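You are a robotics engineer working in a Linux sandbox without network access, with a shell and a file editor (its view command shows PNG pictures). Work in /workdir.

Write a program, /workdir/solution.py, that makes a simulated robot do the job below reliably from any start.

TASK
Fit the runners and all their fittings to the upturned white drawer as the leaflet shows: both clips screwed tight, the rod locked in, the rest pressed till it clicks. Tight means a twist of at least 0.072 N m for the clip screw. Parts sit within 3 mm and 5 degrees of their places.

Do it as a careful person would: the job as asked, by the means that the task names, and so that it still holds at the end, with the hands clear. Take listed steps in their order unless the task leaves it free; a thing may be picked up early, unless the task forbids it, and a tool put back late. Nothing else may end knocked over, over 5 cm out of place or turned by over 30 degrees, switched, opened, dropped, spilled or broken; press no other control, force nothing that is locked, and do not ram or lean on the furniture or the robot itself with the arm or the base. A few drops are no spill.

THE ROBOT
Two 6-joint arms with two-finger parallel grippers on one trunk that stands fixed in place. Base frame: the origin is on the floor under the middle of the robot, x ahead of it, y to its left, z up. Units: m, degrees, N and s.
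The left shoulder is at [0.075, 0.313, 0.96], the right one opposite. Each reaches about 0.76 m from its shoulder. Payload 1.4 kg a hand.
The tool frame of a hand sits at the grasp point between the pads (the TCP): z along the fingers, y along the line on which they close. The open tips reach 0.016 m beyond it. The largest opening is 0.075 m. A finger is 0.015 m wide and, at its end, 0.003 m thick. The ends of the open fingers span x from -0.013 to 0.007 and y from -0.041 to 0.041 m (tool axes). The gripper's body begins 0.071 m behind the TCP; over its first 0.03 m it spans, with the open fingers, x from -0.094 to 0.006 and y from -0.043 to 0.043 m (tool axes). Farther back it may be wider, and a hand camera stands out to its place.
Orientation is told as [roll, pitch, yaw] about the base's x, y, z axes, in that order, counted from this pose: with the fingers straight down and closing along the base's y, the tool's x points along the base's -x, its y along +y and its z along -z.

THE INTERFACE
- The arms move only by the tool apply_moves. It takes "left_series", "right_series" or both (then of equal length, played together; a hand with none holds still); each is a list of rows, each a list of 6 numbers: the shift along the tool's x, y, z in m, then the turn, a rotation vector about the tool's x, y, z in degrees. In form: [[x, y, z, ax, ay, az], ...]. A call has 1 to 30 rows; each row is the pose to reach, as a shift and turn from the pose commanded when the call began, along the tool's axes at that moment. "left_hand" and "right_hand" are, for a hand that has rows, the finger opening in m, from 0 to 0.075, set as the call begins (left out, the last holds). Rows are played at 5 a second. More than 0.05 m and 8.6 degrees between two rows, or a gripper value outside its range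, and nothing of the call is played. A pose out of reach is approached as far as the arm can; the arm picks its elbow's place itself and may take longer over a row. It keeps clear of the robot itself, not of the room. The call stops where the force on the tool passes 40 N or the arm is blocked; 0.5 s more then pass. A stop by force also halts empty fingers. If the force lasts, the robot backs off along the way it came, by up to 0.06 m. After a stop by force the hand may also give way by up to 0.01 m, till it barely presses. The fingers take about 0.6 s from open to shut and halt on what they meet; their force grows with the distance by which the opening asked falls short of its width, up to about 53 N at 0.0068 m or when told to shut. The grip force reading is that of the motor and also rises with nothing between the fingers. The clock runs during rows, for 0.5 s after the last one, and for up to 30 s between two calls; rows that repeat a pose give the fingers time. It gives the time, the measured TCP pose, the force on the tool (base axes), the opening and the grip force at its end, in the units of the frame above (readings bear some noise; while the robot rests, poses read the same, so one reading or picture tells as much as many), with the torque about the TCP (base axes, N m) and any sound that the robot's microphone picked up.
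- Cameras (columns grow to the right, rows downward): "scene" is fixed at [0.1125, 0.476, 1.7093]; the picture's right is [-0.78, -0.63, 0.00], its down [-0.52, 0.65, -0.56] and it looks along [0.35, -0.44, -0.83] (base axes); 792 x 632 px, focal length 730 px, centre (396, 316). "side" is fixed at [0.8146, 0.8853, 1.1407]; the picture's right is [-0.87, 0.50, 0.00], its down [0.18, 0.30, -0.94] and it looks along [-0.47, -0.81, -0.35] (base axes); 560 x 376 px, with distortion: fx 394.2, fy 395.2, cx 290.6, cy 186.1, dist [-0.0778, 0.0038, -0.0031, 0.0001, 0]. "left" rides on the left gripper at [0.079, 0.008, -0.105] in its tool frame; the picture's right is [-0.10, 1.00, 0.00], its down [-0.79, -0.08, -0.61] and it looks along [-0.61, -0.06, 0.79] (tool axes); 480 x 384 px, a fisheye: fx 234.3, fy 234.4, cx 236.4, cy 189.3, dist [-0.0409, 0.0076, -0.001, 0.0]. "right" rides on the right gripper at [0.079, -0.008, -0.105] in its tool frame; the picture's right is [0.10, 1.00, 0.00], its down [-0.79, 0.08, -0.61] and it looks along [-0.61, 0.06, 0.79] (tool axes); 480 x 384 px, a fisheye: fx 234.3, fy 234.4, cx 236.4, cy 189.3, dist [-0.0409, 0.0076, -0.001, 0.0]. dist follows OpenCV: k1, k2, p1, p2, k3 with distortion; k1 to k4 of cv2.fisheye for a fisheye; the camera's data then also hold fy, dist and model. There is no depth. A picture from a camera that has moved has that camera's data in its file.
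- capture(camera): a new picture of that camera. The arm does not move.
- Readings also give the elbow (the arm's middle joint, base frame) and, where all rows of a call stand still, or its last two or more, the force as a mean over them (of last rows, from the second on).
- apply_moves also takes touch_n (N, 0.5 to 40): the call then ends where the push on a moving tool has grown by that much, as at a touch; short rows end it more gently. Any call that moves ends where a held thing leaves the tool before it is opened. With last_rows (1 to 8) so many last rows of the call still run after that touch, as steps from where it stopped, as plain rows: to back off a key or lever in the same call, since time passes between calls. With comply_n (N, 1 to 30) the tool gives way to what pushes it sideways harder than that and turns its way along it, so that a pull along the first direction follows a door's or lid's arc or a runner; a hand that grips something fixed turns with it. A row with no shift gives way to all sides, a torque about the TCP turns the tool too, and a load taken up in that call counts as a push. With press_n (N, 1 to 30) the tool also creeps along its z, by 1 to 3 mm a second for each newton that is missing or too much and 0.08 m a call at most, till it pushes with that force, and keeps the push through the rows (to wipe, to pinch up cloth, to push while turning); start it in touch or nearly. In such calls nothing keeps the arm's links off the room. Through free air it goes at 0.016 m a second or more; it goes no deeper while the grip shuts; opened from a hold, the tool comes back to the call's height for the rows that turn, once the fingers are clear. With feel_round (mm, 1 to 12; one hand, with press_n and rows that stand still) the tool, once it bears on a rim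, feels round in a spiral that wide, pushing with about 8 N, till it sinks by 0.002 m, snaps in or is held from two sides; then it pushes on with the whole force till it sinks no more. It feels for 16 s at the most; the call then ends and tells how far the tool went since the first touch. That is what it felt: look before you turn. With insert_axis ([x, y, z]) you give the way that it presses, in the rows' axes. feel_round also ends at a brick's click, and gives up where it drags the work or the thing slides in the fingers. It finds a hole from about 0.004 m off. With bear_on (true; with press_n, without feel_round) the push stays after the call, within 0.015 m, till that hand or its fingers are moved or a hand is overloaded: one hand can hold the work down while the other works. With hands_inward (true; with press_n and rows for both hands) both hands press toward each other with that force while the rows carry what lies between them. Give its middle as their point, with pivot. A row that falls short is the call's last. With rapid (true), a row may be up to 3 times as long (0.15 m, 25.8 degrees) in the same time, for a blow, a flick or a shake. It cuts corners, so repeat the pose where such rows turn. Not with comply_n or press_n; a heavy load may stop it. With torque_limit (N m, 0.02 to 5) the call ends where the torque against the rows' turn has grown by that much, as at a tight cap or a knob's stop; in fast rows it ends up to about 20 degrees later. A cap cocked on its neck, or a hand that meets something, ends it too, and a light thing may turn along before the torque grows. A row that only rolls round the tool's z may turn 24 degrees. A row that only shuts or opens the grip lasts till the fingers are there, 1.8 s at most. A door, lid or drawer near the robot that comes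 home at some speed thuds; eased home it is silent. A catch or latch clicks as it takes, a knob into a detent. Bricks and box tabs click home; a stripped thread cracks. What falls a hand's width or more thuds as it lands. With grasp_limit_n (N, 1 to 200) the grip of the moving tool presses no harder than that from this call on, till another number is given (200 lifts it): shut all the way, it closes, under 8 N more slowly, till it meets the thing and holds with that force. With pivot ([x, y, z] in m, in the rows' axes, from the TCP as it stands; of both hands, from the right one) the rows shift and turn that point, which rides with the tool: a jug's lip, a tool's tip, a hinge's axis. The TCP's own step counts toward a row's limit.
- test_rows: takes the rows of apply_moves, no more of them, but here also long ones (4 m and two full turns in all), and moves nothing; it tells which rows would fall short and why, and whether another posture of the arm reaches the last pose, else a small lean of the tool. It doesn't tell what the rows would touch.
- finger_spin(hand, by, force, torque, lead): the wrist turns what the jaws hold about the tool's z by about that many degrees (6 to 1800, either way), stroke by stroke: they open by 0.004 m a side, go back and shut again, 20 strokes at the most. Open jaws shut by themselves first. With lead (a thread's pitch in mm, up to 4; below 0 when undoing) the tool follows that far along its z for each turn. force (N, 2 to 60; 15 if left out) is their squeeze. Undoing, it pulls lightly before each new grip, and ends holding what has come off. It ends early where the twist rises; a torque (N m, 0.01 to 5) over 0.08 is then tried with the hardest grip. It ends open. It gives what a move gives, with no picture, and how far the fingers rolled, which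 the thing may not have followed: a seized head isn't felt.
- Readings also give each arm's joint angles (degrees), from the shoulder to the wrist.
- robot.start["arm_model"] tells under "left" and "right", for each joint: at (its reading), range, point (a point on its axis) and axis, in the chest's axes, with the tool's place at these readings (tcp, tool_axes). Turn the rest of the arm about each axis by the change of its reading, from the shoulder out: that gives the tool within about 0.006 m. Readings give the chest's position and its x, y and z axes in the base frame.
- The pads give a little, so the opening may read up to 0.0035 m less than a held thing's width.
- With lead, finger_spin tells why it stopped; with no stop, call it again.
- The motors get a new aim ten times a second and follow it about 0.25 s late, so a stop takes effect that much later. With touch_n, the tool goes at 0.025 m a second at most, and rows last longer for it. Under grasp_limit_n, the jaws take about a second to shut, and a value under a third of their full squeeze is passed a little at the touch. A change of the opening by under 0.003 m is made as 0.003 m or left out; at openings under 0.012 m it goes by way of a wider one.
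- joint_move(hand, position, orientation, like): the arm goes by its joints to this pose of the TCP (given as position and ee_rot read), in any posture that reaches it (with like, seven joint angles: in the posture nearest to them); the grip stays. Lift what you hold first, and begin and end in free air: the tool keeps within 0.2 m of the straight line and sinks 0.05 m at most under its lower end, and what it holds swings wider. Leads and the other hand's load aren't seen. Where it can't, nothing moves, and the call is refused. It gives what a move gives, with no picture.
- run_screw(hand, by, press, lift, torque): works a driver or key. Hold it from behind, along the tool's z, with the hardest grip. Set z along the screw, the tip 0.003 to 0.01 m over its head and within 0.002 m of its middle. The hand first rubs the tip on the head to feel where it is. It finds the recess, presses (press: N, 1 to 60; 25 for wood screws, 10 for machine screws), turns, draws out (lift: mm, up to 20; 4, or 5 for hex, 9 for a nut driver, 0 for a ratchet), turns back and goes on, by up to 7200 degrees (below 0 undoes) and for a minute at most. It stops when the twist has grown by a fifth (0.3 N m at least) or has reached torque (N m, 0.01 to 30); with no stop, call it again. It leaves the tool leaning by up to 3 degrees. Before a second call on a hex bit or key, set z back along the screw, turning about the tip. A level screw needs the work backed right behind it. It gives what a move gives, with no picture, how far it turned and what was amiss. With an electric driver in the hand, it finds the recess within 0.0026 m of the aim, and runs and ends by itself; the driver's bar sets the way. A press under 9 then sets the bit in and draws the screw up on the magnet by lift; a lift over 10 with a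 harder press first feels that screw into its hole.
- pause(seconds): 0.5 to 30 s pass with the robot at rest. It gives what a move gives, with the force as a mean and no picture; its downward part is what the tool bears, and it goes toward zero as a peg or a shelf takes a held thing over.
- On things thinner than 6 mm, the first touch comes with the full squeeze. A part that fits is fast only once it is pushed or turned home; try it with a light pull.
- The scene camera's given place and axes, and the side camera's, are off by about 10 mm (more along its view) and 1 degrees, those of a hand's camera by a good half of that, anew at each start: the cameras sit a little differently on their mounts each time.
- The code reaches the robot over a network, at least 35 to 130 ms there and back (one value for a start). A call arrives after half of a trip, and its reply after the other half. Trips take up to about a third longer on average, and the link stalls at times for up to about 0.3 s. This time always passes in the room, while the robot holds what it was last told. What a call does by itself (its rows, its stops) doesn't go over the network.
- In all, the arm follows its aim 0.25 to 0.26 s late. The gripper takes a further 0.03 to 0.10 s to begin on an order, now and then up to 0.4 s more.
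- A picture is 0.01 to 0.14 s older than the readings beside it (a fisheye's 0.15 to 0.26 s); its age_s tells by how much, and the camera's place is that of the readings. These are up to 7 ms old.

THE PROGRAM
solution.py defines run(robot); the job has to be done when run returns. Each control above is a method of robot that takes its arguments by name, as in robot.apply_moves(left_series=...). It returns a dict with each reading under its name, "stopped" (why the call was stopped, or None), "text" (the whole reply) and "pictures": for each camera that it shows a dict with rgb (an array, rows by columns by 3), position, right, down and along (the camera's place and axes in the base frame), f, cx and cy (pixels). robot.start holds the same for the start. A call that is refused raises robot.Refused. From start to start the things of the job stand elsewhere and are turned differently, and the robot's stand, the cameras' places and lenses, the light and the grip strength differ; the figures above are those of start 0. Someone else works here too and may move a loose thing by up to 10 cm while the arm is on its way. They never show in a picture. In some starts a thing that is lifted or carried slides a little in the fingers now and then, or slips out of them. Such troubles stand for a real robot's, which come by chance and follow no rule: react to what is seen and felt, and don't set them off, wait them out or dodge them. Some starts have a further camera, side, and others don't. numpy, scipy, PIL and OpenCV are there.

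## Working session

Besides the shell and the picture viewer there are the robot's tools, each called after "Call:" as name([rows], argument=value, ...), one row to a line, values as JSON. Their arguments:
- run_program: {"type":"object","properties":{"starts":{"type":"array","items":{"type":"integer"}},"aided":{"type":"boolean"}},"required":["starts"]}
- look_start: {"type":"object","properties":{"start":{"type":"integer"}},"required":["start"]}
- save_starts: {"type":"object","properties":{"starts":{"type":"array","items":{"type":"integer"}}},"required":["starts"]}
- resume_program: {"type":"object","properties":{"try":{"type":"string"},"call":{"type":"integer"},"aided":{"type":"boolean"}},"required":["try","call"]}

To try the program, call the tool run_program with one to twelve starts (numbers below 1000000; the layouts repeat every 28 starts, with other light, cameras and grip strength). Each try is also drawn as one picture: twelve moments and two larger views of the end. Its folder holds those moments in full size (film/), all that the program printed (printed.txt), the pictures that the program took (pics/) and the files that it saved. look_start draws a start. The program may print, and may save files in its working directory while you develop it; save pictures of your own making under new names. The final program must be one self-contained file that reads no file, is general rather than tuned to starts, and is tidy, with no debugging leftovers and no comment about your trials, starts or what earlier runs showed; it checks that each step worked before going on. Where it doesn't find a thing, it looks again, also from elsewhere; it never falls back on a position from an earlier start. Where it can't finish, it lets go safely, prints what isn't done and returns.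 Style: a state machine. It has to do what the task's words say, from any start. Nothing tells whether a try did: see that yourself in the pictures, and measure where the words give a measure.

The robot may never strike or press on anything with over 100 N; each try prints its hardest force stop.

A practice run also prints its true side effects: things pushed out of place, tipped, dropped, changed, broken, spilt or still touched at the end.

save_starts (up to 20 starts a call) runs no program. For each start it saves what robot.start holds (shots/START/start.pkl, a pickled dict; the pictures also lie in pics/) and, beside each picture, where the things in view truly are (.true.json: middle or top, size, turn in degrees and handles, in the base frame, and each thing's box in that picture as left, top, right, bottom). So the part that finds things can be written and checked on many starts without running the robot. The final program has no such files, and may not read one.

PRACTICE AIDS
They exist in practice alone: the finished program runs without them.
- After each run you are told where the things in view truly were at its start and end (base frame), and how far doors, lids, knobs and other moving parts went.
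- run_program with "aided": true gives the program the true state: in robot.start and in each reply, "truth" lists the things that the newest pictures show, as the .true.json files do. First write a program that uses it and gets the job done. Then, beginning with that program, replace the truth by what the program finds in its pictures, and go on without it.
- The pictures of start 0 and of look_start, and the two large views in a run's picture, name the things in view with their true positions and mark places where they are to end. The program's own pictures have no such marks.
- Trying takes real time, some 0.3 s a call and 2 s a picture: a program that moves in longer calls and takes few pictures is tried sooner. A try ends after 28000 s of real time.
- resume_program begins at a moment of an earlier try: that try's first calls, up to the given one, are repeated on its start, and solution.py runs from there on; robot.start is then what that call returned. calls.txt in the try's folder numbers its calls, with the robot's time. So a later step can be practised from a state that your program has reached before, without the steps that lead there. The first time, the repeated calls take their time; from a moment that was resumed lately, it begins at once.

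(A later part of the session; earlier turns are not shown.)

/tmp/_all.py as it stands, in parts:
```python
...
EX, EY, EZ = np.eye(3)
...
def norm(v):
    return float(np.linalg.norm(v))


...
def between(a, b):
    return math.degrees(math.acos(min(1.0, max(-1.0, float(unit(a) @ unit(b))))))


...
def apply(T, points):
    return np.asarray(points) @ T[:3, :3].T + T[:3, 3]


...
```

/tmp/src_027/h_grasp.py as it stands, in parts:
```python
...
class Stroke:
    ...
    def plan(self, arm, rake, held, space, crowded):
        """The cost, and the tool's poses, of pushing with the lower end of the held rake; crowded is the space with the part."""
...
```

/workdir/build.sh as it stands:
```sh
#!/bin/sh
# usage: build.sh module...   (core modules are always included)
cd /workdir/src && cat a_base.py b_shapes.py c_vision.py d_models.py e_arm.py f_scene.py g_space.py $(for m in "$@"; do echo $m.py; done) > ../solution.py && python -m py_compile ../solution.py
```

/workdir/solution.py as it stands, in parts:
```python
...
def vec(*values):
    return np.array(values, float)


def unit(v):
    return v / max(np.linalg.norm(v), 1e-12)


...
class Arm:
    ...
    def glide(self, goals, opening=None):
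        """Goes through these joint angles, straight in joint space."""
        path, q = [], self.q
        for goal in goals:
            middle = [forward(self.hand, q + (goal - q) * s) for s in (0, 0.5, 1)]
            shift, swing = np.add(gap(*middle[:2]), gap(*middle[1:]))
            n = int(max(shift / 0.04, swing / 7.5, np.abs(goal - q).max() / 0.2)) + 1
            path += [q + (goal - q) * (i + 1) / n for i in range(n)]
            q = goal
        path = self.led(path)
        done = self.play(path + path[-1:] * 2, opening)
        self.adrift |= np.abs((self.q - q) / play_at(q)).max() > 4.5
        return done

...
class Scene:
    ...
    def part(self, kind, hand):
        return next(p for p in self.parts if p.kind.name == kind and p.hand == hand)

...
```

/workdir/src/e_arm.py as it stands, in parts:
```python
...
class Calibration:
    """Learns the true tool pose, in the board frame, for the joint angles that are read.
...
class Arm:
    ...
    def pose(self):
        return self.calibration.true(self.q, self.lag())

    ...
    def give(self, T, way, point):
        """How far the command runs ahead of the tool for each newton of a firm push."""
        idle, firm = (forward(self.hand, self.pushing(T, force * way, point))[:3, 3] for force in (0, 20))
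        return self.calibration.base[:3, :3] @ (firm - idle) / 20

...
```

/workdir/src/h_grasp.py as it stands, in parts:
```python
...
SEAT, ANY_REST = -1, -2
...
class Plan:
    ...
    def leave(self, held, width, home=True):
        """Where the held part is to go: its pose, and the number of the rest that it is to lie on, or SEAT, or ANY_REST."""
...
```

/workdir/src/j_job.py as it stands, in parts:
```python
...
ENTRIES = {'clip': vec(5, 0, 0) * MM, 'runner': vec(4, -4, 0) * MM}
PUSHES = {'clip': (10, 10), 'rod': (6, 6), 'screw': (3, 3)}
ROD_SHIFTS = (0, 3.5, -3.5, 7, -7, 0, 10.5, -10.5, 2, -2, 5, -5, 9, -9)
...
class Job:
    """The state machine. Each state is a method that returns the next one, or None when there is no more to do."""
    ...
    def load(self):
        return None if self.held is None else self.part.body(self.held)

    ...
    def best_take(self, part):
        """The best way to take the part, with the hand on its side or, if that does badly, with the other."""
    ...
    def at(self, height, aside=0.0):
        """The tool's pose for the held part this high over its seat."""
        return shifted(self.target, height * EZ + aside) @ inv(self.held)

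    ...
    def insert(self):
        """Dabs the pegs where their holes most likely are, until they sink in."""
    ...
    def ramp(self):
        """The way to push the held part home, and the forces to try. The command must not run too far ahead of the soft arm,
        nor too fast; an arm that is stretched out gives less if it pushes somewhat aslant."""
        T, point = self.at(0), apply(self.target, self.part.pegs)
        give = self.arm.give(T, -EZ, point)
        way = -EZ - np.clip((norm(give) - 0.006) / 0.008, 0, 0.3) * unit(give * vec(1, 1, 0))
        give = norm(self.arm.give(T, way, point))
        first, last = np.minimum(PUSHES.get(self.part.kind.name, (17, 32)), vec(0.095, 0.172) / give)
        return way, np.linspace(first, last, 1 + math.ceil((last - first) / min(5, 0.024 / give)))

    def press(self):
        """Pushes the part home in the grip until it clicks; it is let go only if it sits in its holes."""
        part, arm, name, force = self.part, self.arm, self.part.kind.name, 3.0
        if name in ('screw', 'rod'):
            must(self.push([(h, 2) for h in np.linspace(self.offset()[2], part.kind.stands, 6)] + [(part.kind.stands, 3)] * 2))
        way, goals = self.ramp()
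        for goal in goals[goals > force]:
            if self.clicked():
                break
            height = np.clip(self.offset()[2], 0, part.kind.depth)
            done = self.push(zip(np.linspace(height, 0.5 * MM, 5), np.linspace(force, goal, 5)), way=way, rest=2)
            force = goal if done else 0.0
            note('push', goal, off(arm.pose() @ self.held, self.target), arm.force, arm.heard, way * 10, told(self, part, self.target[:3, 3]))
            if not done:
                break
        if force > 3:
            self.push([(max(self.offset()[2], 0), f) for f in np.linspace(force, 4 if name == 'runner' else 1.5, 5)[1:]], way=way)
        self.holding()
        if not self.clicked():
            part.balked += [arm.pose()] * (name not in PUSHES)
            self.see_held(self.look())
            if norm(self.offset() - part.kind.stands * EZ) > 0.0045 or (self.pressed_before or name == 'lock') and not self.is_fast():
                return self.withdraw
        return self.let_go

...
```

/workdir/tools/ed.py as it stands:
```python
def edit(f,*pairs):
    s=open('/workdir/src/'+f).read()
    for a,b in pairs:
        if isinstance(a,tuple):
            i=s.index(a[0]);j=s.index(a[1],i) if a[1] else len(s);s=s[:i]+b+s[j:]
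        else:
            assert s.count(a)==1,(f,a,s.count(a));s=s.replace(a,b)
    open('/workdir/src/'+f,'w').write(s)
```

```bash
cd /workdir && cat > tools/t_ramp.py <<'E'
import sys;sys.path.insert(0,'/workdir/tools');from dev import *
load('a_base','b_shapes','c_vision','d_models','e_arm','f_scene','g_space','i_find','h_grasp','j_job')
def att(T): return f"lean{between(T[:3,2],-EZ):.0f}{'c' if T[2,0]<-0.05 else 'f'} cz{T[2,1]:.1f}"
class R: start=pickle.load(open('/workdir/shots/0/start.pkl','rb'))
job=Job(R)
for bx,by in((.353,-.015),(.503,-.115),(.553,-.065)):
    board=pose(None,(bx,by,.72));print(bx,by)
    for h,a in job.arms.items(): a.calibration=Calibration(h,board)
    for p in job.scene.parts: p.state,p.T='slot',p.slot
    for p in job.order:
        if p.kind.name in('runner','bearing','lock','damper','screw','clip','rod'):
            job.arm=job.arms[p.hand];job.part=p;t=job.best_take(p)
            if t is None: print('  ',p.name,'NONE')
            else:
                job.held=t.held;job.target,rest=t.plan.leave(t.held,t.width)
                if rest==SEAT:
                    way,goals=job.ramp();g=norm(job.arm.give(job.at(0),way,apply(job.target,p.pegs)))
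                    print('  ',p.name,f'{t.strain:.1f}/{t.cost:.1f}',att(t.tool),'->',att(job.at(0)),way.round(2),goals.round(1),round(g*1e3,1))
                else: print('  ',p.name,f'{t.strain:.1f}/{t.cost:.1f}',att(t.tool),'rest',rest)
        p.state,p.T='home',p.seat
E
OMP_NUM_THREADS=1 python tools/t_ramp.py
```

```text
0.353 -0.015
   left clip 0.4/1.0 lean10f cz0.0 -> lean10f cz0.0 [-0. -0. -1.] [10.] 2.2
   right clip 0.4/1.0 lean10f cz0.0 -> lean10f cz0.0 [-0.  0. -1.] [10.] 2.0
   right screw 2.1/2.4 lean5f cz0.0 -> lean5f cz0.0 [-0.  0. -1.] [3.] 1.7
   left screw 2.1/2.4 lean5f cz0.0 -> lean5f cz0.0 [-0. -0. -1.] [3.] 1.9
   right runner 0.2/0.5 lean20c cz0.0 -> lean20c cz0.0 [ 0.  0. -1.] [17. 22. 27. 32.] 3.2
   left runner 0.2/0.5 lean20c cz0.0 -> lean20c cz0.0 [ 0. -0. -1.] [17. 22. 27. 32.] 3.2
   left damper -0.1/0.1 lean10c cz0.0 -> lean10c cz0.0 [ 0. -0. -1.] [17. 22. 27. 32.] 2.6
   right damper -0.1/0.1 lean10c cz0.0 -> lean10c cz0.0 [ 0.  0. -1.] [17. 22. 27. 32.] 2.5
   right bearing -0.1/-0.0 lean10c cz0.0 -> lean10c cz0.0 [ 0.  0. -1.] [17. 22. 27. 32.] 3.2
   left bearing -0.1/-0.0 lean10c cz0.0 -> lean10c cz0.0 [ 0. -0. -1.] [17. 22. 27. 32.] 3.3
   rod 0.1/0.3 lean20c cz0.0 -> lean20c cz0.0 [ 0. -0. -1.] [6.] 4.5
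   right lock 0.3/0.6 lean0f cz0.0 -> lean0f cz0.0 [ 0. -0. -1.] [17. 22. 27. 32.] 3.1
   left lock 0.3/0.6 lean0f cz0.0 -> lean0f cz0.0 [ 0.  0. -1.] [17. 22. 27. 32.] 3.2
0.503 -0.115
   left clip 0.1/0.4 lean10c cz0.0 -> lean10c cz0.0 [ 0. -0. -1.] [10.] 3.8
   right clip -0.1/0.2 lean0f cz0.0 -> lean0f cz0.0 [ 0.  0. -1.] [10.] 2.2
   right screw 1.7/1.8 lean10c cz0.0 -> lean10c cz0.0 [ 0.  0. -1.] [3.] 2.6
   left screw 1.7/1.8 lean15c cz0.0 -> lean15c cz0.0 [ 0. -0. -1.] [3.] 4.0
   right runner 0.2/0.5 lean20c cz0.0 -> lean20c cz0.0 [ 0.  0. -1.] [17. 22. 27. 32.] 4.2
   left runner 0.2/0.9 lean20c cz0.0 -> lean20c cz0.0 [ 0. -0. -1.] [17.  20.8 24.5 28.2 32. ] 5.0
   left damper -0.0/0.7 lean20c cz0.0 -> lean20c cz0.0 [ 0. -0. -1.] [17.  20.8 24.5 28.2 32. ] 5.1
   right damper -0.0/0.3 lean20c cz0.0 -> lean20c cz0.0 [ 0.  0. -1.] [17. 22. 27. 32.] 4.4
   right bearing -0.1/0.6 lean20c cz0.0 -> lean20c cz0.0 [ 0.  0. -1.] [17.  20.8 24.5 28.2 32. ] 5.3
   left bearing 0.6/4.1 lean40c cz0.0 -> lean40c cz0.0 [ 0.23 -0.12 -1.  ] [14.3 17.2 20.1 23.  25.9] 6.6
   rod 0.1/2.7 lean30c cz0.0 -> lean52c cz0.7 [ 0.24 -0.18 -1.  ] [6.] 10.0
   right lock 0.4/1.4 lean30c cz0.0 -> lean30c cz0.0 [ 0.05  0.01 -1.  ] [15.6 18.7 21.9 25.  28.2] 6.1
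   left lock 2.3/7.0 lean40c cz0.0 -> lean40c cz0.0 [ 0.21 -0.11 -1.  ] [14.2 17.  19.9 22.8 25.6] 6.7
0.553 -0.065
   left clip 0.0/0.4 lean20c cz0.0 -> lean20c cz0.0 [ 0. -0. -1.] [10.] 4.5
   right clip -0.1/0.2 lean0f cz0.0 -> lean0f cz0.0 [ 0.  0. -1.] [10.] 2.9
   right screw 1.7/1.8 lean10c cz0.0 -> lean10c cz0.0 [ 0.  0. -1.] [3.] 3.2
   left screw 1.7/1.8 lean15c cz0.0 -> lean15c cz0.0 [ 0. -0. -1.] [3.] 4.1
   right runner 0.2/0.5 lean20c cz0.0 -> lean20c cz0.0 [ 0.  0. -1.] [17.  20.8 24.5 28.2 32. ] 4.8
   left runner 0.3/1.2 lean20c cz0.0 -> lean20c cz0.0 [ 0. -0. -1.] [17.  20.6 24.2 27.8 31.3] 5.5
   left damper 0.1/0.8 lean30c cz0.0 -> lean30c cz0.0 [ 0.04 -0.02 -1.  ] [15.6 18.7 21.9 25.1 28.2] 6.1
   right damper 0.4/0.7 lean20c cz0.0 -> lean20c cz0.0 [ 0.  0. -1.] [17.  20.8 24.5 28.2 32. ] 5.0
   right bearing 0.3/3.4 lean30c cz0.0 -> lean30c cz0.0 [ 0.14  0.03 -1.  ] [14.9 18.  21.  24.  27. ] 6.4
   left bearing 2.6/9.0 lean40c cz0.0 -> lean40c cz0.0 [ 0.28 -0.11 -1.  ] [13.7 16.5 19.3 22.  24.8] 6.9
   rod 0.1/2.8 lean30c cz0.0 -> lean52c cz0.7 [ 0.26 -0.16 -1.  ] [6.] 10.4
   right lock 2.6/6.3 lean30c cz0.0 -> lean30c cz0.0 [ 0.13  0.02 -1.  ] [14.8 17.8 20.9 23.9 26.9] 6.4
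   left lock 0.5/13.6 lean30c cz0.0 rest 2
```

```bash
cd /workdir && python - <<'E'
import sys; sys.path.insert(0,'tools')
from ed import edit
edit('j_job.py',
("""        T, point = self.at(0), apply(self.target, self.part.pegs)
        give = self.arm.give(T, -EZ, point)
        way = -EZ - np.clip((norm(give) - 0.006) / 0.008, 0, 0.3) * unit(give * vec(1, 1, 0))
        give = norm(self.arm.give(T, way, point))
        first, last = np.minimum(PUSHES.get(self.part.kind.name, (17, 32)), vec(0.095, 0.172) / give)
""","""        if self.part.kind.name in LIGHT_PUSHES:
            return -EZ, LIGHT_PUSHES[self.part.kind.name]
        T, point = self.at(0), apply(self.target, self.part.pegs)
        give = self.arm.give(T, -EZ, point)
        way = -EZ - np.clip((norm(give) - 0.006) / 0.008, 0, 0.3) * unit(give * vec(1, 1, 0))
        give = norm(self.arm.give(T, way, point))
        first, last = min(17, 0.095 / give), min(32, 0.172 / give)
"""),
("PUSHES = {'clip': (10, 10), 'rod': (6, 6), 'screw': (3, 3)}","LIGHT_PUSHES = {'clip': (10,), 'rod': (6,), 'screw': ()}"),
("for goal in goals[goals > force]:","for goal in goals:"),
("(name not in PUSHES)","(name not in LIGHT_PUSHES)"))
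E
OMP_NUM_THREADS=1 python tools/t_ramp.py | tail -4; sh build.sh i_find h_grasp j_job x_dev x_run x_far; python -c "import ast;ast.parse(open('solution.py').read())"; rm -rf bak/src_035; cp -r src bak/src_035; df -h /workdir | tail -1
```

```text
0.353 -0.015
/dev/vda        252G  6.0G   76G   8% /Traceback (most recent call last):
  File "/workdir/tools/t_ramp.py", line 18, in <module>
    print('  ',p.name,f'{t.strain:.1f}/{t.cost:.1f}',att(t.tool),'->',att(job.at(0)),way.round(2),goals.round(1),round(g*1e3,1))
                                                                                                  ^^^^^^^^^^^
AttributeError: 'tuple' object has no attribute 'round'. Did you mean: 'count'?
```

Call:
run_program(starts=[455,456,469,460,451,483,484,497], aided=true)

```text
start 455: the program ran to its end; ended at 1234 s after 670 calls; force stops 1, the hardest at 40 N; side effects: dr wheel0 on the floor; dr buffer1 on the floor; picture: runs/035_start455/film.png
truly, at the start (base frame, m): left locking clip middle [0.438, 0.22, 0.741], turned -90.0 degrees; right locking clip middle [0.438, -0.35, 0.741], turned -90.0 degrees; pinion rod middle [0.553, 0.33, 0.756], turned 0.0 degrees; clip screw middle [0.418, 0.28, 0.739], turned -90.0 degrees; release lever middle [0.522, 0.22, 0.743], turned -90.0 degrees; height wheel middle [0.368, 0.337, 0.728], turned 129.0 degrees; left runner middle [0.553, 0.147, 0.754], turned -90.0 degrees; end buffer middle [0.528, 0.28, 0.741], turned -90.0 degrees; soft close damper middle [0.619, 0.21, 0.743], turned -90.0 degrees; white rod bearing middle [0.748, 0.117, 0.731], turned 70.0 degrees; rod lock middle [0.658, 0.265, 0.74], turned -90.0 degrees; release lever middle [0.522, -0.35, 0.743],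 turned -90.0 degrees; height wheel middle [0.473, -0.41, 0.739], turned -90.0 degrees; right runner middle [0.553, -0.277, 0.754], turned -90.0 degrees; end buffer middle [0.367, -0.329, 0.728], turned 77.0 degrees; soft close damper middle [0.618, -0.34, 0.743], turned -90.0 degrees
truly, at the end (base frame, m): left locking clip middle [0.443, 0.219, 0.741], turned -90.0 degrees; right locking clip middle [0.439, -0.352, 0.741], turned -90.0 degrees; pinion rod middle [0.563, 0.328, 0.756], turned -1.0 degrees; clip screw middle [0.424, 0.279, 0.739], turned -91.0 degrees; release lever middle [0.527, 0.218, 0.743], turned -90.0 degrees; height wheel middle [1.02, -0.306, 0.011], turned -73.0 degrees; left runner middle [0.561, 0.046, 0.821], turned -90.0 degrees; end buffer middle [0.534, 0.278, 0.741], turned -91.0 degrees; soft close damper middle [0.624, 0.208, 0.743], turned -90.0 degrees; white rod bearing middle [0.747, 0.122, 0.731], turned 37.0 degrees; rod lock middle [0.664, 0.262, 0.74], turned -90.0 degrees; release lever middle [0.524, -0.353, 0.743], turned -90.0 degrees; height wheel middle [0.474, -0.412, 0.739], turned -90.0 degrees; right runner middle [0.56, -0.182, 0.821], turned -90.0 degrees; end buffer middle [-0.576, -0.337, 0.011], turned 17.0 degrees; soft close damper middle [0.62, -0.343, 0.743], turned -90.0 degrees
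left: ['right bearing', 'left bearing', 'rod', 'left lock'] troubles 1 sim 1234 calls 670 real 1418 cpu 125 rss

start 456: the program ran to its end; ended at 774 s after 401 calls; force stops 0; side effects: dr wheel1 on the floor; picture: runs/035_start456/film.png
truly, at the start (base frame, m): left locking clip middle [0.438, 0.27, 0.741], turned -90.0 degrees; right locking clip middle [0.438, -0.3, 0.741], turned -90.0 degrees; pinion rod middle [0.553, 0.38, 0.756], turned 0.0 degrees; clip screw middle [0.418, 0.33, 0.739], turned -90.0 degrees; release lever middle [0.522, 0.27, 0.743], turned -90.0 degrees; height wheel middle [0.503, 0.427, 0.728], turned -4.0 degrees; left runner middle [0.553, 0.197, 0.754], turned -90.0 degrees; end buffer middle [0.579, 0.429, 0.728], turned 56.0 degrees; soft close damper middle [0.619, 0.26, 0.743], turned -90.0 degrees; white rod bearing middle [0.593, 0.315, 0.746], turned -90.0 degrees; rod lock middle [0.745, 0.244, 0.728], turned -13.0 degrees; release lever middle [0.522, -0.3, 0.743], turned -90.0 degrees; height wheel middle [0.368, -0.377, 0.728], turned -16.0 degrees; right runner middle [0.553, -0.227, 0.754], turned -90.0 degrees; end buffer middle [0.424, -0.458, 0.728], turned -38.0 degrees; soft close damper middle [0.618, -0.29, 0.743], turned -90.0 degrees
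truly, at the end (base frame, m): left locking clip middle [0.434, 0.273, 0.741], turned -89.0 degrees; right locking clip middle [0.441, -0.298, 0.741], turned -89.0 degrees; pinion rod middle [0.651, -0.009, 0.839], turned -89.0 degrees; clip screw middle [0.414, 0.332, 0.739], turned -89.0 degrees; release lever middle [0.518, 0.274, 0.743], turned -89.0 degrees; height wheel middle [0.502, 0.43, 0.728], turned -15.0 degrees; left runner middle [0.556, 0.103, 0.821], turned -89.0 degrees; end buffer middle [0.579, 0.429, 0.728], turned 56.0 degrees; soft close damper middle [0.615, 0.265, 0.743], turned -89.0 degrees; white rod bearing middle [0.65, 0.104, 0.835], turned -89.0 degrees; rod lock middle [0.65, 0.104, 0.851], turned -90.0 degrees; release lever middle [0.524, -0.297, 0.743], turned -89.0 degrees; height wheel middle [-0.146, 0.665, 0.011], turned 13.0 degrees; right runner middle [0.558, -0.124, 0.821], turned -89.0 degrees; end buffer middle [0.421, -0.476, 0.728], turned -122.0 degrees; soft close damper middle [0.621, -0.286, 0.743], turned -89.0 degrees
left: [] troubles 0 sim 774 calls 401 real 1014 cpu 44 rss 2

start 469: the program ran to its end; ended at 1117 s after 547 calls; force stops 0; side effects: none; picture: runs/035_start469/film.png
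truly, at the start (base frame, m): left locking clip middle [0.438, 0.22, 0.741], turned -90.0 degrees; right locking clip middle [0.438, -0.35, 0.741], turned -90.0 degrees; pinion rod middle [0.553, 0.33, 0.756], turned 0.0 degrees; clip screw middle [0.418, 0.28, 0.739], turned -90.0 degrees; release lever middle [0.522, 0.22, 0.743], turned -90.0 degrees; height wheel middle [0.396, 0.373, 0.73], turned 25.0 degrees; left runner middle [0.553, 0.147, 0.754], turned -90.0 degrees; end buffer middle [0.739, 0.128, 0.728], turned 23.0 degrees; soft close damper middle [0.619, 0.21, 0.743], turned -90.0 degrees; white rod bearing middle [0.534, 0.384, 0.731], turned -38.0 degrees; rod lock middle [0.658, 0.265, 0.74], turned -90.0 degrees; release lever middle [0.416, -0.505, 0.727], turned -112.0 degrees; height wheel middle [0.369, -0.45, 0.731], turned 50.0 degrees; right runner middle [0.553, -0.277, 0.754], turned -90.0 degrees; end buffer middle [0.528, -0.41, 0.741], turned -90.0 degrees; soft close damper middle [0.748, -0.168, 0.728], turned 142.0 degrees
truly, at the end (base frame, m): left locking clip middle [0.438, 0.22, 0.741], turned -90.0 degrees; right locking clip middle [0.438, -0.35, 0.741], turned -90.0 degrees; pinion rod middle [0.553, 0.33, 0.756], turned 0.0 degrees; clip screw middle [0.418, 0.28, 0.739], turned -90.0 degrees; release lever middle [0.522, 0.22, 0.743], turned -90.0 degrees; height wheel middle [0.396, 0.373, 0.73], turned 26.0 degrees; left runner middle [0.558, 0.049, 0.821], turned -90.0 degrees; end buffer middle [0.739, 0.128, 0.728], turned 23.0 degrees; soft close damper middle [0.619, 0.21, 0.743], turned -90.0 degrees; white rod bearing middle [0.443, 0.165, 0.749], turned 15.0 degrees; rod lock middle [0.658, 0.265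, 0.74], turned -90.0 degrees; release lever middle [0.416, -0.505, 0.727], turned -112.0 degrees; height wheel middle [0.369, -0.45, 0.731], turned 50.0 degrees; right runner middle [0.558, -0.179, 0.821], turned -90.0 degrees; end buffer middle [0.528, -0.41, 0.741], turned -90.0 degrees; soft close damper middle [0.748, -0.168, 0.728], turned 142.0 degrees
left: ['left bearing', 'rod', 'right lock', 'left lock'] troubles 0 sim 1117 calls 547 real 1027 cpu 108 rss

start 460: the program ran to its end; ended at 912 s after 452 calls; force stops 0; side effects: dr wheel0 on the floor; picture: runs/035_start460/film.png
truly, at the start (base frame, m): left locking clip middle [0.388, 0.17, 0.741], turned -90.0 degrees; right locking clip middle [0.388, -0.4, 0.741], turned -90.0 degrees; pinion rod middle [0.503, 0.28, 0.756], turned 0.0 degrees; clip screw middle [0.368, 0.23, 0.739], turned -90.0 degrees; release lever middle [0.472, 0.17, 0.743], turned -90.0 degrees; height wheel middle [0.32, 0.131, 0.729], turned -64.0 degrees; left runner middle [0.503, 0.097, 0.754], turned -90.0 degrees; end buffer middle [0.319, 0.32, 0.728], turned 140.0 degrees; soft close damper middle [0.569, 0.16, 0.743], turned -90.0 degrees; white rod bearing middle [0.543, 0.215, 0.746], turned -90.0 degrees; rod lock middle [0.692, 0.161, 0.731], turned 113.0 degrees; release lever middle [0.472, -0.4, 0.743], turned -90.0 degrees; height wheel middle [0.358, -0.558, 0.728], turned 152.0 degrees; right runner middle [0.503, -0.327, 0.754], turned -90.0 degrees; end buffer middle [0.316, -0.477, 0.728], turned 34.0 degrees; soft close damper middle [0.568, -0.39, 0.743], turned -90.0 degrees
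truly, at the end (base frame, m): left locking clip middle [0.381, 0.169, 0.741], turned -89.0 degrees; right locking clip middle [0.387, -0.402, 0.741], turned -89.0 degrees; pinion rod middle [0.598, -0.113, 0.839], turned -89.0 degrees; clip screw middle [0.36, 0.228, 0.739], turned -89.0 degrees; release lever middle [0.465, 0.169, 0.743], turned -89.0 degrees; height wheel middle [0.225, 0.48, 0.008], turned 110.0 degrees; left runner middle [0.503, -0.002, 0.821], turned -89.0 degrees; end buffer middle [0.315, 0.323, 0.728], turned 132.0 degrees; soft close damper middle [0.562, 0.16, 0.743], turned -89.0 degrees; white rod bearing middle [0.597, -0.001, 0.835], turned -90.0 degrees; rod lock middle [0.597, -0.001, 0.851], turned 90.0 degrees; clip screw middle [0.367, -0.463, 0.739], turned -89.0 degrees; release lever middle [0.471, -0.401, 0.743], turned -89.0 degrees; height wheel middle [0.366, -0.65, 0.728], turned 159.0 degrees; right runner middle [0.505, -0.23, 0.821], turned -89.0 degrees; end buffer middle [0.31, -0.47, 0.728], turned 121.0 degrees
left: [] troubles 3 sim 912 calls 452 real 1081 cpu 50 rss 3

start 451: the program ran to its end; ended at 627 s after 288 calls; force stops 0; side effects: none; picture: runs/035_start451/film.png
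truly, at the start (base frame, m): left locking clip middle [0.684, 0.045, 0.738], turned 55.0 degrees; right locking clip middle [0.388, -0.4, 0.741], turned -90.0 degrees; pinion rod middle [0.503, 0.28, 0.756], turned 0.0 degrees; clip screw middle [0.368, 0.23, 0.739], turned -90.0 degrees; release lever middle [0.472, 0.17, 0.743], turned -90.0 degrees; height wheel middle [0.436, 0.324, 0.728], turned -152.0 degrees; left runner middle [0.503, 0.097, 0.754], turned -90.0 degrees; end buffer middle [0.692, 0.222, 0.728], turned 124.0 degrees; soft close damper middle [0.569, 0.16, 0.743], turned -90.0 degrees; white rod bearing middle [0.57, 0.327, 0.736], turned 89.0 degrees; rod lock middle [0.608, 0.215, 0.74], turned -90.0 degrees; release lever middle [0.472, -0.4, 0.743], turned -90.0 degrees; height wheel middle [0.423, -0.46, 0.739], turned -90.0 degrees; right runner middle [0.503, -0.327, 0.754], turned -90.0 degrees; end buffer middle [0.414, -0.56, 0.731], turned -92.0 degrees; soft close damper middle [0.692, -0.504, 0.728], turned 137.0 degrees
truly, at the end (base frame, m): left locking clip middle [0.691, 0.049, 0.735], turned 59.0 degrees; right locking clip middle [0.388, -0.4, 0.741], turned -90.0 degrees; pinion rod middle [0.602, -0.115, 0.839], turned -90.0 degrees; clip screw middle [0.368, 0.23, 0.739], turned -90.0 degrees; release lever middle [0.472, 0.17, 0.743], turned -90.0 degrees; height wheel middle [0.436, 0.324, 0.728], turned -152.0 degrees; left runner middle [0.508, -0.002, 0.821], turned -90.0 degrees; end buffer middle [0.692, 0.222, 0.728], turned 124.0 degrees; soft close damper middle [0.569, 0.16, 0.743], turned -90.0 degrees; white rod bearing middle [0.602, -0.002, 0.835], turned 89.0 degrees; rod lock middle [0.602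, -0.002, 0.851], turned -90.0 degrees; clip screw middle [0.368, -0.46, 0.739], turned -90.0 degrees; release lever middle [0.472, -0.4, 0.743], turned -90.0 degrees; height wheel middle [0.423, -0.46, 0.739], turned -90.0 degrees; right runner middle [0.508, -0.229, 0.821], turned -90.0 degrees; end buffer middle [0.356, -0.6, 0.73], turned -89.0 degrees
left: [] troubles 0 sim 627 calls 288 real 721 cpu 33 rss 31

start 483: the program ran to its end; ended at 1287 s after 673 calls; force stops 2, the hardest at 40 N; side effects: dr wheel0 on the floor; dr buffer1 on the floor; picture: runs/035_start483/film.png
truly, at the start (base frame, m): left locking clip middle [0.438, 0.22, 0.741], turned -90.0 degrees; right locking clip middle [0.438, -0.35, 0.741], turned -90.0 degrees; pinion rod middle [0.553, 0.33, 0.756], turned 0.0 degrees; clip screw middle [0.418, 0.28, 0.739], turned -90.0 degrees; release lever middle [0.522, 0.22, 0.743], turned -90.0 degrees; height wheel middle [0.368, 0.337, 0.728], turned 129.0 degrees; left runner middle [0.553, 0.147, 0.754], turned -90.0 degrees; end buffer middle [0.528, 0.28, 0.741], turned -90.0 degrees; soft close damper middle [0.619, 0.21, 0.743], turned -90.0 degrees; white rod bearing middle [0.748, 0.117, 0.731], turned 70.0 degrees; rod lock middle [0.658, 0.265, 0.74], turned -90.0 degrees; release lever middle [0.522, -0.35, 0.743], turned -90.0 degrees; height wheel middle [0.473, -0.41, 0.739], turned -90.0 degrees; right runner middle [0.553, -0.277, 0.754], turned -90.0 degrees; end buffer middle [0.367, -0.329, 0.728], turned 77.0 degrees; soft close damper middle [0.618, -0.34, 0.743], turned -90.0 degrees
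truly, at the end (base frame, m): left locking clip middle [0.434, 0.224, 0.741], turned -89.0 degrees; right locking clip middle [0.448, -0.347, 0.741], turned -89.0 degrees; pinion rod middle [0.552, 0.337, 0.756], turned 1.0 degrees; clip screw middle [0.413, 0.284, 0.739], turned -89.0 degrees; release lever middle [0.519, 0.226, 0.743], turned -89.0 degrees; height wheel middle [-0.56, 0.444, 0.011], turned 67.0 degrees; left runner middle [0.558, 0.054, 0.821], turned -88.0 degrees; end buffer middle [0.523, 0.286, 0.741], turned -89.0 degrees; soft close damper middle [0.615, 0.218, 0.743], turned -89.0 degrees; white rod bearing middle [0.758, 0.058, 0.731], turned 63.0 degrees; rod lock middle [0.654, 0.274, 0.74], turned -89.0 degrees; release lever middle [0.532, -0.345, 0.743], turned -89.0 degrees; height wheel middle [0.484, -0.406, 0.739], turned -88.0 degrees; right runner middle [0.563, -0.173, 0.821], turned -88.0 degrees; end buffer middle [-0.266, -0.328, 0.01], turned 4.0 degrees; soft close damper middle [0.628, -0.332, 0.743], turned -89.0 degrees
left: ['left bearing', 'rod', 'right lock', 'left lock'] troubles 2 sim 1287 calls 673 real 1517 cpu 103 rss

start 484: the program ran to its end; ended at 829 s after 426 calls; force stops 0; side effects: dr wheel1 on the floor; picture: runs/035_start484/film.png
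truly, at the start (base frame, m): left locking clip middle [0.438, 0.27, 0.741], turned -90.0 degrees; right locking clip middle [0.438, -0.3, 0.741], turned -90.0 degrees; pinion rod middle [0.553, 0.38, 0.756], turned 0.0 degrees; clip screw middle [0.418, 0.33, 0.739], turned -90.0 degrees; release lever middle [0.522, 0.27, 0.743], turned -90.0 degrees; height wheel middle [0.503, 0.427, 0.728], turned -4.0 degrees; left runner middle [0.553, 0.197, 0.754], turned -90.0 degrees; end buffer middle [0.579, 0.429, 0.728], turned 56.0 degrees; soft close damper middle [0.619, 0.26, 0.743], turned -90.0 degrees; white rod bearing middle [0.593, 0.315, 0.746], turned -90.0 degrees; rod lock middle [0.745, 0.244, 0.728], turned -13.0 degrees; release lever middle [0.522, -0.3, 0.743], turned -90.0 degrees; height wheel middle [0.368, -0.377, 0.728], turned -16.0 degrees; right runner middle [0.553, -0.227, 0.754], turned -90.0 degrees; end buffer middle [0.424, -0.458, 0.728], turned -38.0 degrees; soft close damper middle [0.618, -0.29, 0.743], turned -90.0 degrees
truly, at the end (base frame, m): left locking clip middle [0.434, 0.274, 0.741], turned -90.0 degrees; right locking clip middle [0.438, -0.296, 0.741], turned -90.0 degrees; pinion rod middle [0.65, -0.008, 0.839], turned -90.0 degrees; clip screw middle [0.413, 0.334, 0.739], turned -90.0 degrees; release lever middle [0.519, 0.275, 0.743], turned -90.0 degrees; height wheel middle [0.503, 0.43, 0.728], turned -11.0 degrees; left runner middle [0.555, 0.104, 0.821], turned -89.0 degrees; end buffer middle [0.579, 0.429, 0.728], turned 56.0 degrees; soft close damper middle [0.615, 0.265, 0.743], turned -90.0 degrees; white rod bearing middle [0.649, 0.105, 0.835], turned -89.0 degrees; rod lock middle [0.649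, 0.105, 0.851], turned -89.0 degrees; release lever middle [0.522, -0.296, 0.743], turned -89.0 degrees; height wheel middle [0.39, -0.266, 0.008], turned -121.0 degrees; right runner middle [0.556, -0.124, 0.821], turned -89.0 degrees; end buffer middle [0.419, -0.475, 0.728], turned -122.0 degrees; soft close damper middle [0.618, -0.285, 0.743], turned -90.0 degrees
left: [] troubles 1 sim 829 calls 426 real 989 cpu 47 rss 29

start 497: the program ran to its end; ended at 1113 s after 538 calls; force stops 0; side effects: none; picture: runs/035_start497/film.png
truly, at the start (base frame, m): left locking clip middle [0.438, 0.22, 0.741], turned -90.0 degrees; right locking clip middle [0.438, -0.35, 0.741], turned -90.0 degrees; pinion rod middle [0.553, 0.33, 0.756], turned 0.0 degrees; clip screw middle [0.418, 0.28, 0.739], turned -90.0 degrees; release lever middle [0.522, 0.22, 0.743], turned -90.0 degrees; height wheel middle [0.396, 0.373, 0.73], turned 25.0 degrees; left runner middle [0.553, 0.147, 0.754], turned -90.0 degrees; end buffer middle [0.739, 0.128, 0.728], turned 23.0 degrees; soft close damper middle [0.619, 0.21, 0.743], turned -90.0 degrees; white rod bearing middle [0.534, 0.384, 0.731], turned -38.0 degrees; rod lock middle [0.658, 0.265, 0.74], turned -90.0 degrees; clip screw middle [0.418, -0.41, 0.739], turned -90.0 degrees; release lever middle [0.416, -0.505, 0.727], turned -112.0 degrees; height wheel middle [0.369, -0.45, 0.731], turned 50.0 degrees; right runner middle [0.553, -0.277, 0.754], turned -90.0 degrees; end buffer middle [0.528, -0.41, 0.741], turned -90.0 degrees
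truly, at the end (base frame, m): left locking clip middle [0.438, 0.22, 0.741], turned -90.0 degrees; right locking clip middle [0.438, -0.35, 0.741], turned -90.0 degrees; pinion rod middle [0.553, 0.33, 0.756], turned 0.0 degrees; clip screw middle [0.418, 0.28, 0.739], turned -90.0 degrees; release lever middle [0.522, 0.22, 0.743], turned -90.0 degrees; height wheel middle [0.396, 0.373, 0.73], turned 26.0 degrees; left runner middle [0.558, 0.048, 0.821], turned -90.0 degrees; end buffer middle [0.739, 0.128, 0.728], turned 23.0 degrees; soft close damper middle [0.619, 0.21, 0.743], turned -90.0 degrees; white rod bearing middle [0.442, 0.168, 0.749], turned 15.0 degrees; rod lock middle [0.658, 0.265, 0.74], turned -90.0 degrees; release lever middle [0.416, -0.505, 0.727], turned -112.0 degrees; height wheel middle [0.369, -0.45, 0.731], turned 50.0 degrees; right runner middle [0.558, -0.179, 0.821], turned -90.0 degrees; end buffer middle [0.528, -0.41, 0.741], turned -90.0 degrees; soft close damper middle [0.748, -0.168, 0.728], turned 142.0 degrees
left: ['left bearing', 'rod', 'right lock', 'left lock'] troubles 0 sim 1113 calls 538 real 1044 cpu 104 rss
```

```bash
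cd /workdir && python tools/brief.py runs/035_* ; grep -v "  view\| reach \|anchor" runs/035_start469/log.txt | sed -n '/right bearing/,$p' | cut -c1-200 | head -120
```

```text
# runs/035_start451
  145 +48  right runner:  Stg..Pc
  193 +42  left runner:  Stg.pPc
  235 +52  right bearing:  Stg..ppPc
  287 +147 left bearing:  Ltg_ Ltg..p4c =tgpppPc
  434 +93  rod:  Stg.6pc
  527 +56  right lock:  Stg..Pc
  583 +44  left lock:  Stg.Pc
# runs/035_start455
  110 +57  right runner:  Stg...Pc
  167 +69  left runner:  Stg!.pPc
  236 +0   right bearing:  LN
  236 +0   right lock:  LN
  236 +107 right bearing:  LND ?
  343 +21  left bearing:  ?
  364 +30  right lock:  ?
  394 +68  right bearing:  LND ?
  462 +20  left bearing:  ?
  482 +14  right lock:  ?
  496 +80  right bearing:  LND ?
  576 +22  left bearing:  ?
  598 +16  right lock:  ?
  614 +73  right bearing:  LND ?
  687 +20  left bearing:  ?
  707 +19  right lock:  ?
  726 +266 right bearing:  LN ? LN ? LN ? LN ? LN ? LN ? LN ? LN ? LN ? LN ? LN#
  992 +242 left bearing:  LND ? LNk ?DDD
# runs/035_start456
  124 +41  right runner:  Stg.Pc
  165 +46  left runner:  Stg..Pc
  211 +44  right bearing:  Stg.ppPc
  255 +49  left bearing:  Stg.ppPc
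  304 +124 rod:  Stg.9pc
  428 +55  right lock:  Stg...Pc
  483 +291 left lock:  LND ? LRD ? LNk ? Ltg..PcDD
# runs/035_start460
  145 +49  right runner:  Stg..Pc
  194 +93  left runner:  Stg! ? Ltg.pPc
  287 +85  right bearing:  St Stg...pPc
  372 +64  left bearing:  Stg.p4Pc
  436 +42  rod:  Stg.pc
  478 +71  right lock:  St Stg.Pc
  549 +363 left lock:  LRD ? Ltg_ Ltg.p!!_ Lt ? Ltg.PcD
# runs/035_start469
  150 +44  right runner:  Stg..Pc
  194 +50  left runner:  Stg..pPc
  244 +101 right bearing:  Ltg_ Ltg..pppPc
  345 +772 left bearing:  LRg_ LRg_ LRg_ LRg_ LRg_ LRg_ LRg_ LRg_ LRg_ LRg_ LRg_ LRg_ LRg_ LRg_ LRg_ LRg_ LRg_ LRg_ LRg_ LRg_ LRg_ LRg_
# runs/035_start483
  145 +46  right runner:  Stg.Pc
  191 +68  left runner:  Stg..ppPc
  259 +0   right bearing:  LN
  259 +0   right lock:  LN
  259 +74  right bearing:  LND ?
  333 +39  left bearing:  ?
  372 +20  right lock:  ?
  392 +109 right bearing:  LNk ? LRD ?
  501 +16  left bearing:  ?
  517 +17  right lock:  ?
  534 +100 right bearing:  LRg_ Ltg..pPc
  634 +71  left bearing:  LND ?
  705 +20  right lock:  ?
  725 +73  left bearing:  LND ?
  798 +15  right lock:  ?
  813 +65  left bearing:  LND ?
  878 +22  right lock:  ?
  900 +128 left bearing:  LND! LND! LND ?
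 1028 +14  right lock:  ?
 1042 +245 left bearing:  LN ? LN ? LN ? LN ?D4
# runs/035_start484
  118 +49  right runner:  Stg..Pc
  167 +46  left runner:  Stg.pPc
  213 +57  right bearing:  Stg.pppPc
  270 +83  left bearing:  St Stg.pppPc
  353 +59  rod:  Stg..pc
  412 +44  right lock:  Stg.Pc
  456 +373 left lock:  LND ? LRk ? Lt! LRD ? Ltg_ Ltg..PcDD
# runs/035_start497
  167 +48  right runner:  Stg..Pc
  215 +53  left runner:  Stg..pPc
  268 +105 right bearing:  Ltg_ Ltg.pppPc
  373 +740 left bearing:  LRg_ LRg_ LRg_ LRg_ LRg_ LRg_ LRg_ LRg_ LRg_ LRg_ LRg_ LRg_ LRg_ LRg_ LRg_ LRg_ LRg_ LRg_ LRg_ LRg_ LRg_
   29 missing (right wheel right lever right damper right bearing right lock) [292.0 0.0]
   29 go 5 0
   33 go 5 0
   37 sighting ((right lever 0.69)) 0.12 tilt 90/90 ERR[0.1 0.5 -0.1]
   37 spot [-134.9 -441.7 7.0] -5 right lever
   37 go 5 0
   43 go 2 0
   46 sighting ((right lock 0.76)) 0.11 tilt 24
   46 spot [191.1 -361.7 7.0] -4.8 right lock
   46 go 1 0
   48 go 3 0
   52 sighting ((right damper 0.79)) 0.08 tilt 90/90 ERR[-1.0 -0.1 0.3]
   52 spot [194.2 -112.2 7.0] -2.9 right damper
   52 go 3 0
   56 go 5 0
   60 sighting ((right bearing 0.76) (right wheel 0.1)) 0.17 tilt 90
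   60 spot [-185.3 -199.7 7.0] -2.7 right bearing
   60 go 5 0
   66 go 5 0
   70 sighting ((right wheel 0.64)) 0.04 tilt 90/90 ERR[-0.3 0.6 -0.2]
   70 go 4 0
   75 sighting ((right wheel 0.68)) 0.13 tilt 91/90 ERR[-0.2 0.2 -0.6]
   75 spot [-184.4 -381.9 7.0] -2.4 right wheel
   75 go 1 0
   84 go 1 0
   88 go 1 0
   90 go 1 0
   93 go 4 0
   97 go 5 0
  102 missing (left wheel left buffer left bearing) [296.0 0.0]
  102 go 5 0
  106 go 5 0
  110 sighting ((left wheel 0.62) (left bearing 0.34) (left buffer 0.03)) 0.04 tilt 41/59 ERR[1.0 -0.5 -2.2]
  110 go 4 0
  116 sighting ((left wheel 0.59) (left bearing 0.32) (left buffer 0.12)) 0.01 tilt 42/59 ERR[0.4 -0.6 -2.0]
  116 go 5 0
  126 sighting ((left wheel 0.56) (left bearing 0.38) (left buffer 0.16)) 0.01 tilt 60/59 ERR[0.4 -0.1 0.2]
  126 spot [-157.0 441.7 7.0] -4.9 left wheel
  126 go 4 0
  131 go 5 0
  139 sighting ((left buffer 0.84) (left bearing 0.01)) 0.18 tilt 89/91 ERR[-0.6 0.4 -0.1]
  139 spot [186.9 195.4 7.0] -4.5 left buffer
  139 go 4 0
  144 go 5 0
  150 sighting ((left bearing 0.8)) 0.21 tilt 90/90 ERR[-0.1 -0.3 -0.3]
  150 spot [-17.3 451.6 7.0] -2.6 left bearing
  150 == right runner slot 0 #73 [0.0 -212.0 33.8] tilt 0
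  150 take R 0.2/0.5 w26 o40 lean20c cz0.0 tip [2.3 0.0 17.5] c [0.0 1.0 0.0] 
  150 go 1 0
  154 go 1 0
  158 cover 9713 9698
  158 hover 0.75 1 [-0.1 -0.1 -0.2 -0.2 0.0 -0.0] tilt 0/0 ERR[-0.1 -0.1 -0.4]
  163 shut 0.0254 0.026 60.1
  163 held 0.76 0.76 207 [-0.4 0.0 0.3 0.1 -0.2 -0.0] tilt 0/0 ERR[0.4 -0.5 -0.5]
  166 leave (-1 lean20c cz0.0 [5.0 -114.0 85.0] tilt 0)
  166 go 3 0
  168 held 0.64 0.64 209 [0.0 -0.1 0.0 0.2 0.1 -0.0] tilt 1/1 ERR[0.3 0.0 -0.7]
  172 held 0.71 0.71 207 [-0.0 -0.0 0.0 0.2 -0.0 -0.1] tilt 1/1 ERR[0.6 0.2 -0.6]
  178 dab [0.0 0.0 0.0] [-3.0 -0.9 5.1 -0.0 0.6 -0.0] TRUE([2.0 -115.0 107.0] -90 1)
  185 dab [1.0 0.3 0.0] [-0.5 0.3 0.7 0.0 0.4 0.2] TRUE([5.0 -114.0 102.0] -90 1)
   #90 t=188 apply_moves {'heard': 'snap'}
  188 push 17 [-0.9 -0.8 -1.6 -0.5 0.4 0.2] [-1.2 -0.3 14.2] (snap) [0.0 0.0 -10.0] TRUE([5.0 -114.0 101.0] -90 0)
  194 check 0.61 [-0.1 0.2 -0.1 0.1 -0.0 -0.1] (snap) TRUE([5.0 -114.0 101.0] -90 0)
  194 == left runner slot 0 #94 [0.0 212.0 33.8] tilt 0
  194 take L 0.3/1.3 w26 o40 lean20c cz0.0 tip [-23.4 0.0 17.5] c [0.0 1.0 0.0] 
  194 go 1 0
  198 go 1 0
  202 cover 9503 9475
  202 hover 0.7 1 [-0.1 -0.0 -0.1 -0.0 0.2 -0.0] tilt 0/0 ERR[-0.0 -0.0 -0.3]
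  209 shut 0.0254 0.026 60.2
  209 held 0.68 0.68 245 [-0.2 -0.3 0.1 0.0 -0.1 0.4] tilt 0/0 ERR[0.2 0.2 -0.3]
  212 leave (-1 lean20c cz-0.0 [5.0 114.0 85.0] tilt 0)
  212 go 3 0
  214 held 0.63 0.63 244 [-0.0 0.1 0.0 -0.2 -0.0 0.0] tilt 1/1 ERR[0.3 -0.1 -0.4]
  218 held 0.59 0.59 240 [-0.5 0.1 -0.3 -0.1 -1.1 -0.0] tilt 1/0 ERR[0.3 -0.0 -0.5]
  224 dab [0.0 0.0 0.0] [-1.7 -0.5 5.7 -0.2 0.6 0.0] TRUE([3.0 114.0 107.0] -90 1)
  231 dab [0.6 0.2 0.0] [-0.3 -0.7 1.0 -0.4 0.2 -0.2] TRUE([5.0 114.0 102.0] -90 1)
  234 push 17 [-1.5 0.5 -1.3 0.3 0.7 -0.2] [2.5 -2.3 15.5] () [0.0 -0.0 -10.0] TRUE([5.0 114.0 102.0] -90 1)
   #113 t=237 apply_moves {'heard': 'snap'}
  237 push 20.75 [-2.9 0.2 -3.3 0.3 0.7 -0.3] [3.7 -2.7 19.3] (snap) [0.0 -0.0 -10.0] TRUE([5.0 114.0 101.0] -90 0)
  244 check 0.59 [-0.1 -0.3 0.1 -0.1 0.1 0.1] (snap) TRUE([5.0 114.0 101.0] -90 0)
  244 == right bearing loose 0 #117 [-189.9 -201.1 10.9] tilt 90
  244 take R 0.0/11.0 w28 o42 lean30c cz0.0 tip [0.0 -2.9 8.0] c [-1.0 -0.0 -0.0] 
  244 go 1 0
  250 go 1 0
  253 cover 1453 1379
  253 hover 0.7 0.95 [0.5 0.2 -0.4 -0.1 0.5 -0.1] tilt 89
  266 shut 0.0272 0.0276 60.1
  266 held 0.68 0.68 54 [-0.5 0.1 -0.3 0.0 -0.8 -0.1] tilt 90
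  269 leave (3 lean25f cz0.0 [-2.7 -314.7 24.3] tilt 36)
  269 go 5 0
  275 held 0.86 0.86 55 [0.1 0.0 0.1 0.0 0.6 -0.1] tilt 37
  286 laid [-1.1 -311.9 29.3] 
  286 go 4 0
  288 go 3 0
  292 sighting ((right bearing 0.81)) 0.07 tilt 33
  292 == right bearing loose 1 #138 [-1.4 -312.0 30.4] tilt 33
  292 take R 1.1/4.2 w22 o36 lean51c cz-0.6 tip [11.8 0.0 15.0] c [0.0 1.0 0.0] 
  292 go 5 0
  300 cover 1948 1759
  300 hover 0.85 0.9 [0.2 -0.2 -0.1 1.1 0.6 -0.9] tilt 33
  305 shut 0.0207 0.0216 59.7
  305 held 0.84 0.84 55 [0.0 0.3 -0.2 0.0 -0.5 0.4] tilt 33
  308 leave (-1 lean39c cz-0.0 [99.0 -114.0 107.0] tilt 0)
  308 go 4 0
  311 held 0.95 0.95 55 [0.3 -0.2 -0.1 0.0 0.8 -0.3] tilt 0
  318 dab [0.0 0.0 0.0] [-0.2 -1.7 5.2 -0.4 0.2 -0.0] 
  326 dab [0.1 0.6 0.0] [-0.3 0.3 0.6 -0.2 0.0 -0.1] 
  329 push 14.85 [-1.3 0.3 -1.3 -0.4 0.6 0.1] [0.5 0.3 14.6] () [2.1 0.4 -10.0] 
  332 push 17.86 [-1.9 1.0 -2.1 -0.4 0.7 0.2] [-0.5 0.3 17.8] () [2.1 0.4 -10.0] 
  335 push 20.87 [-2.2 0.9 -2.9 -0.4 0.7 0.2] [-1.5 0.2 20.6] () [2.1 0.4 -10.0] 
   #156 t=338 apply_moves {'heard': 'snap'}
  338 push 23.88 [-2.6 -0.3 -4.5 -0.5 0.9 0.1] [-9.1 -1.7 22.5] (snap) [2.1 0.4 -10.0] 
  345 check 0.85 [0.2 -0.1 0.2 -0.2 0.9 -0.4] (snap) 
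  345 == left bearing loose 0 #160 [-19.1 448.7 10.7] tilt 90
  345 take L 2.5/84.0 w35 o49 lean0f cz0.0 tip [-2.3 -8.4 13.6] c [0.7 0.0 0.7] ROUGH
  345 go 1 0
  351 go 1 0
  354 cover 1773 1710
  354 hover 0.74 0.96 [-0.1 0.2 -0.2 0.1 0.2 0.3] tilt 90/90 ERR[-0.2 -0.2 -0.4]
```

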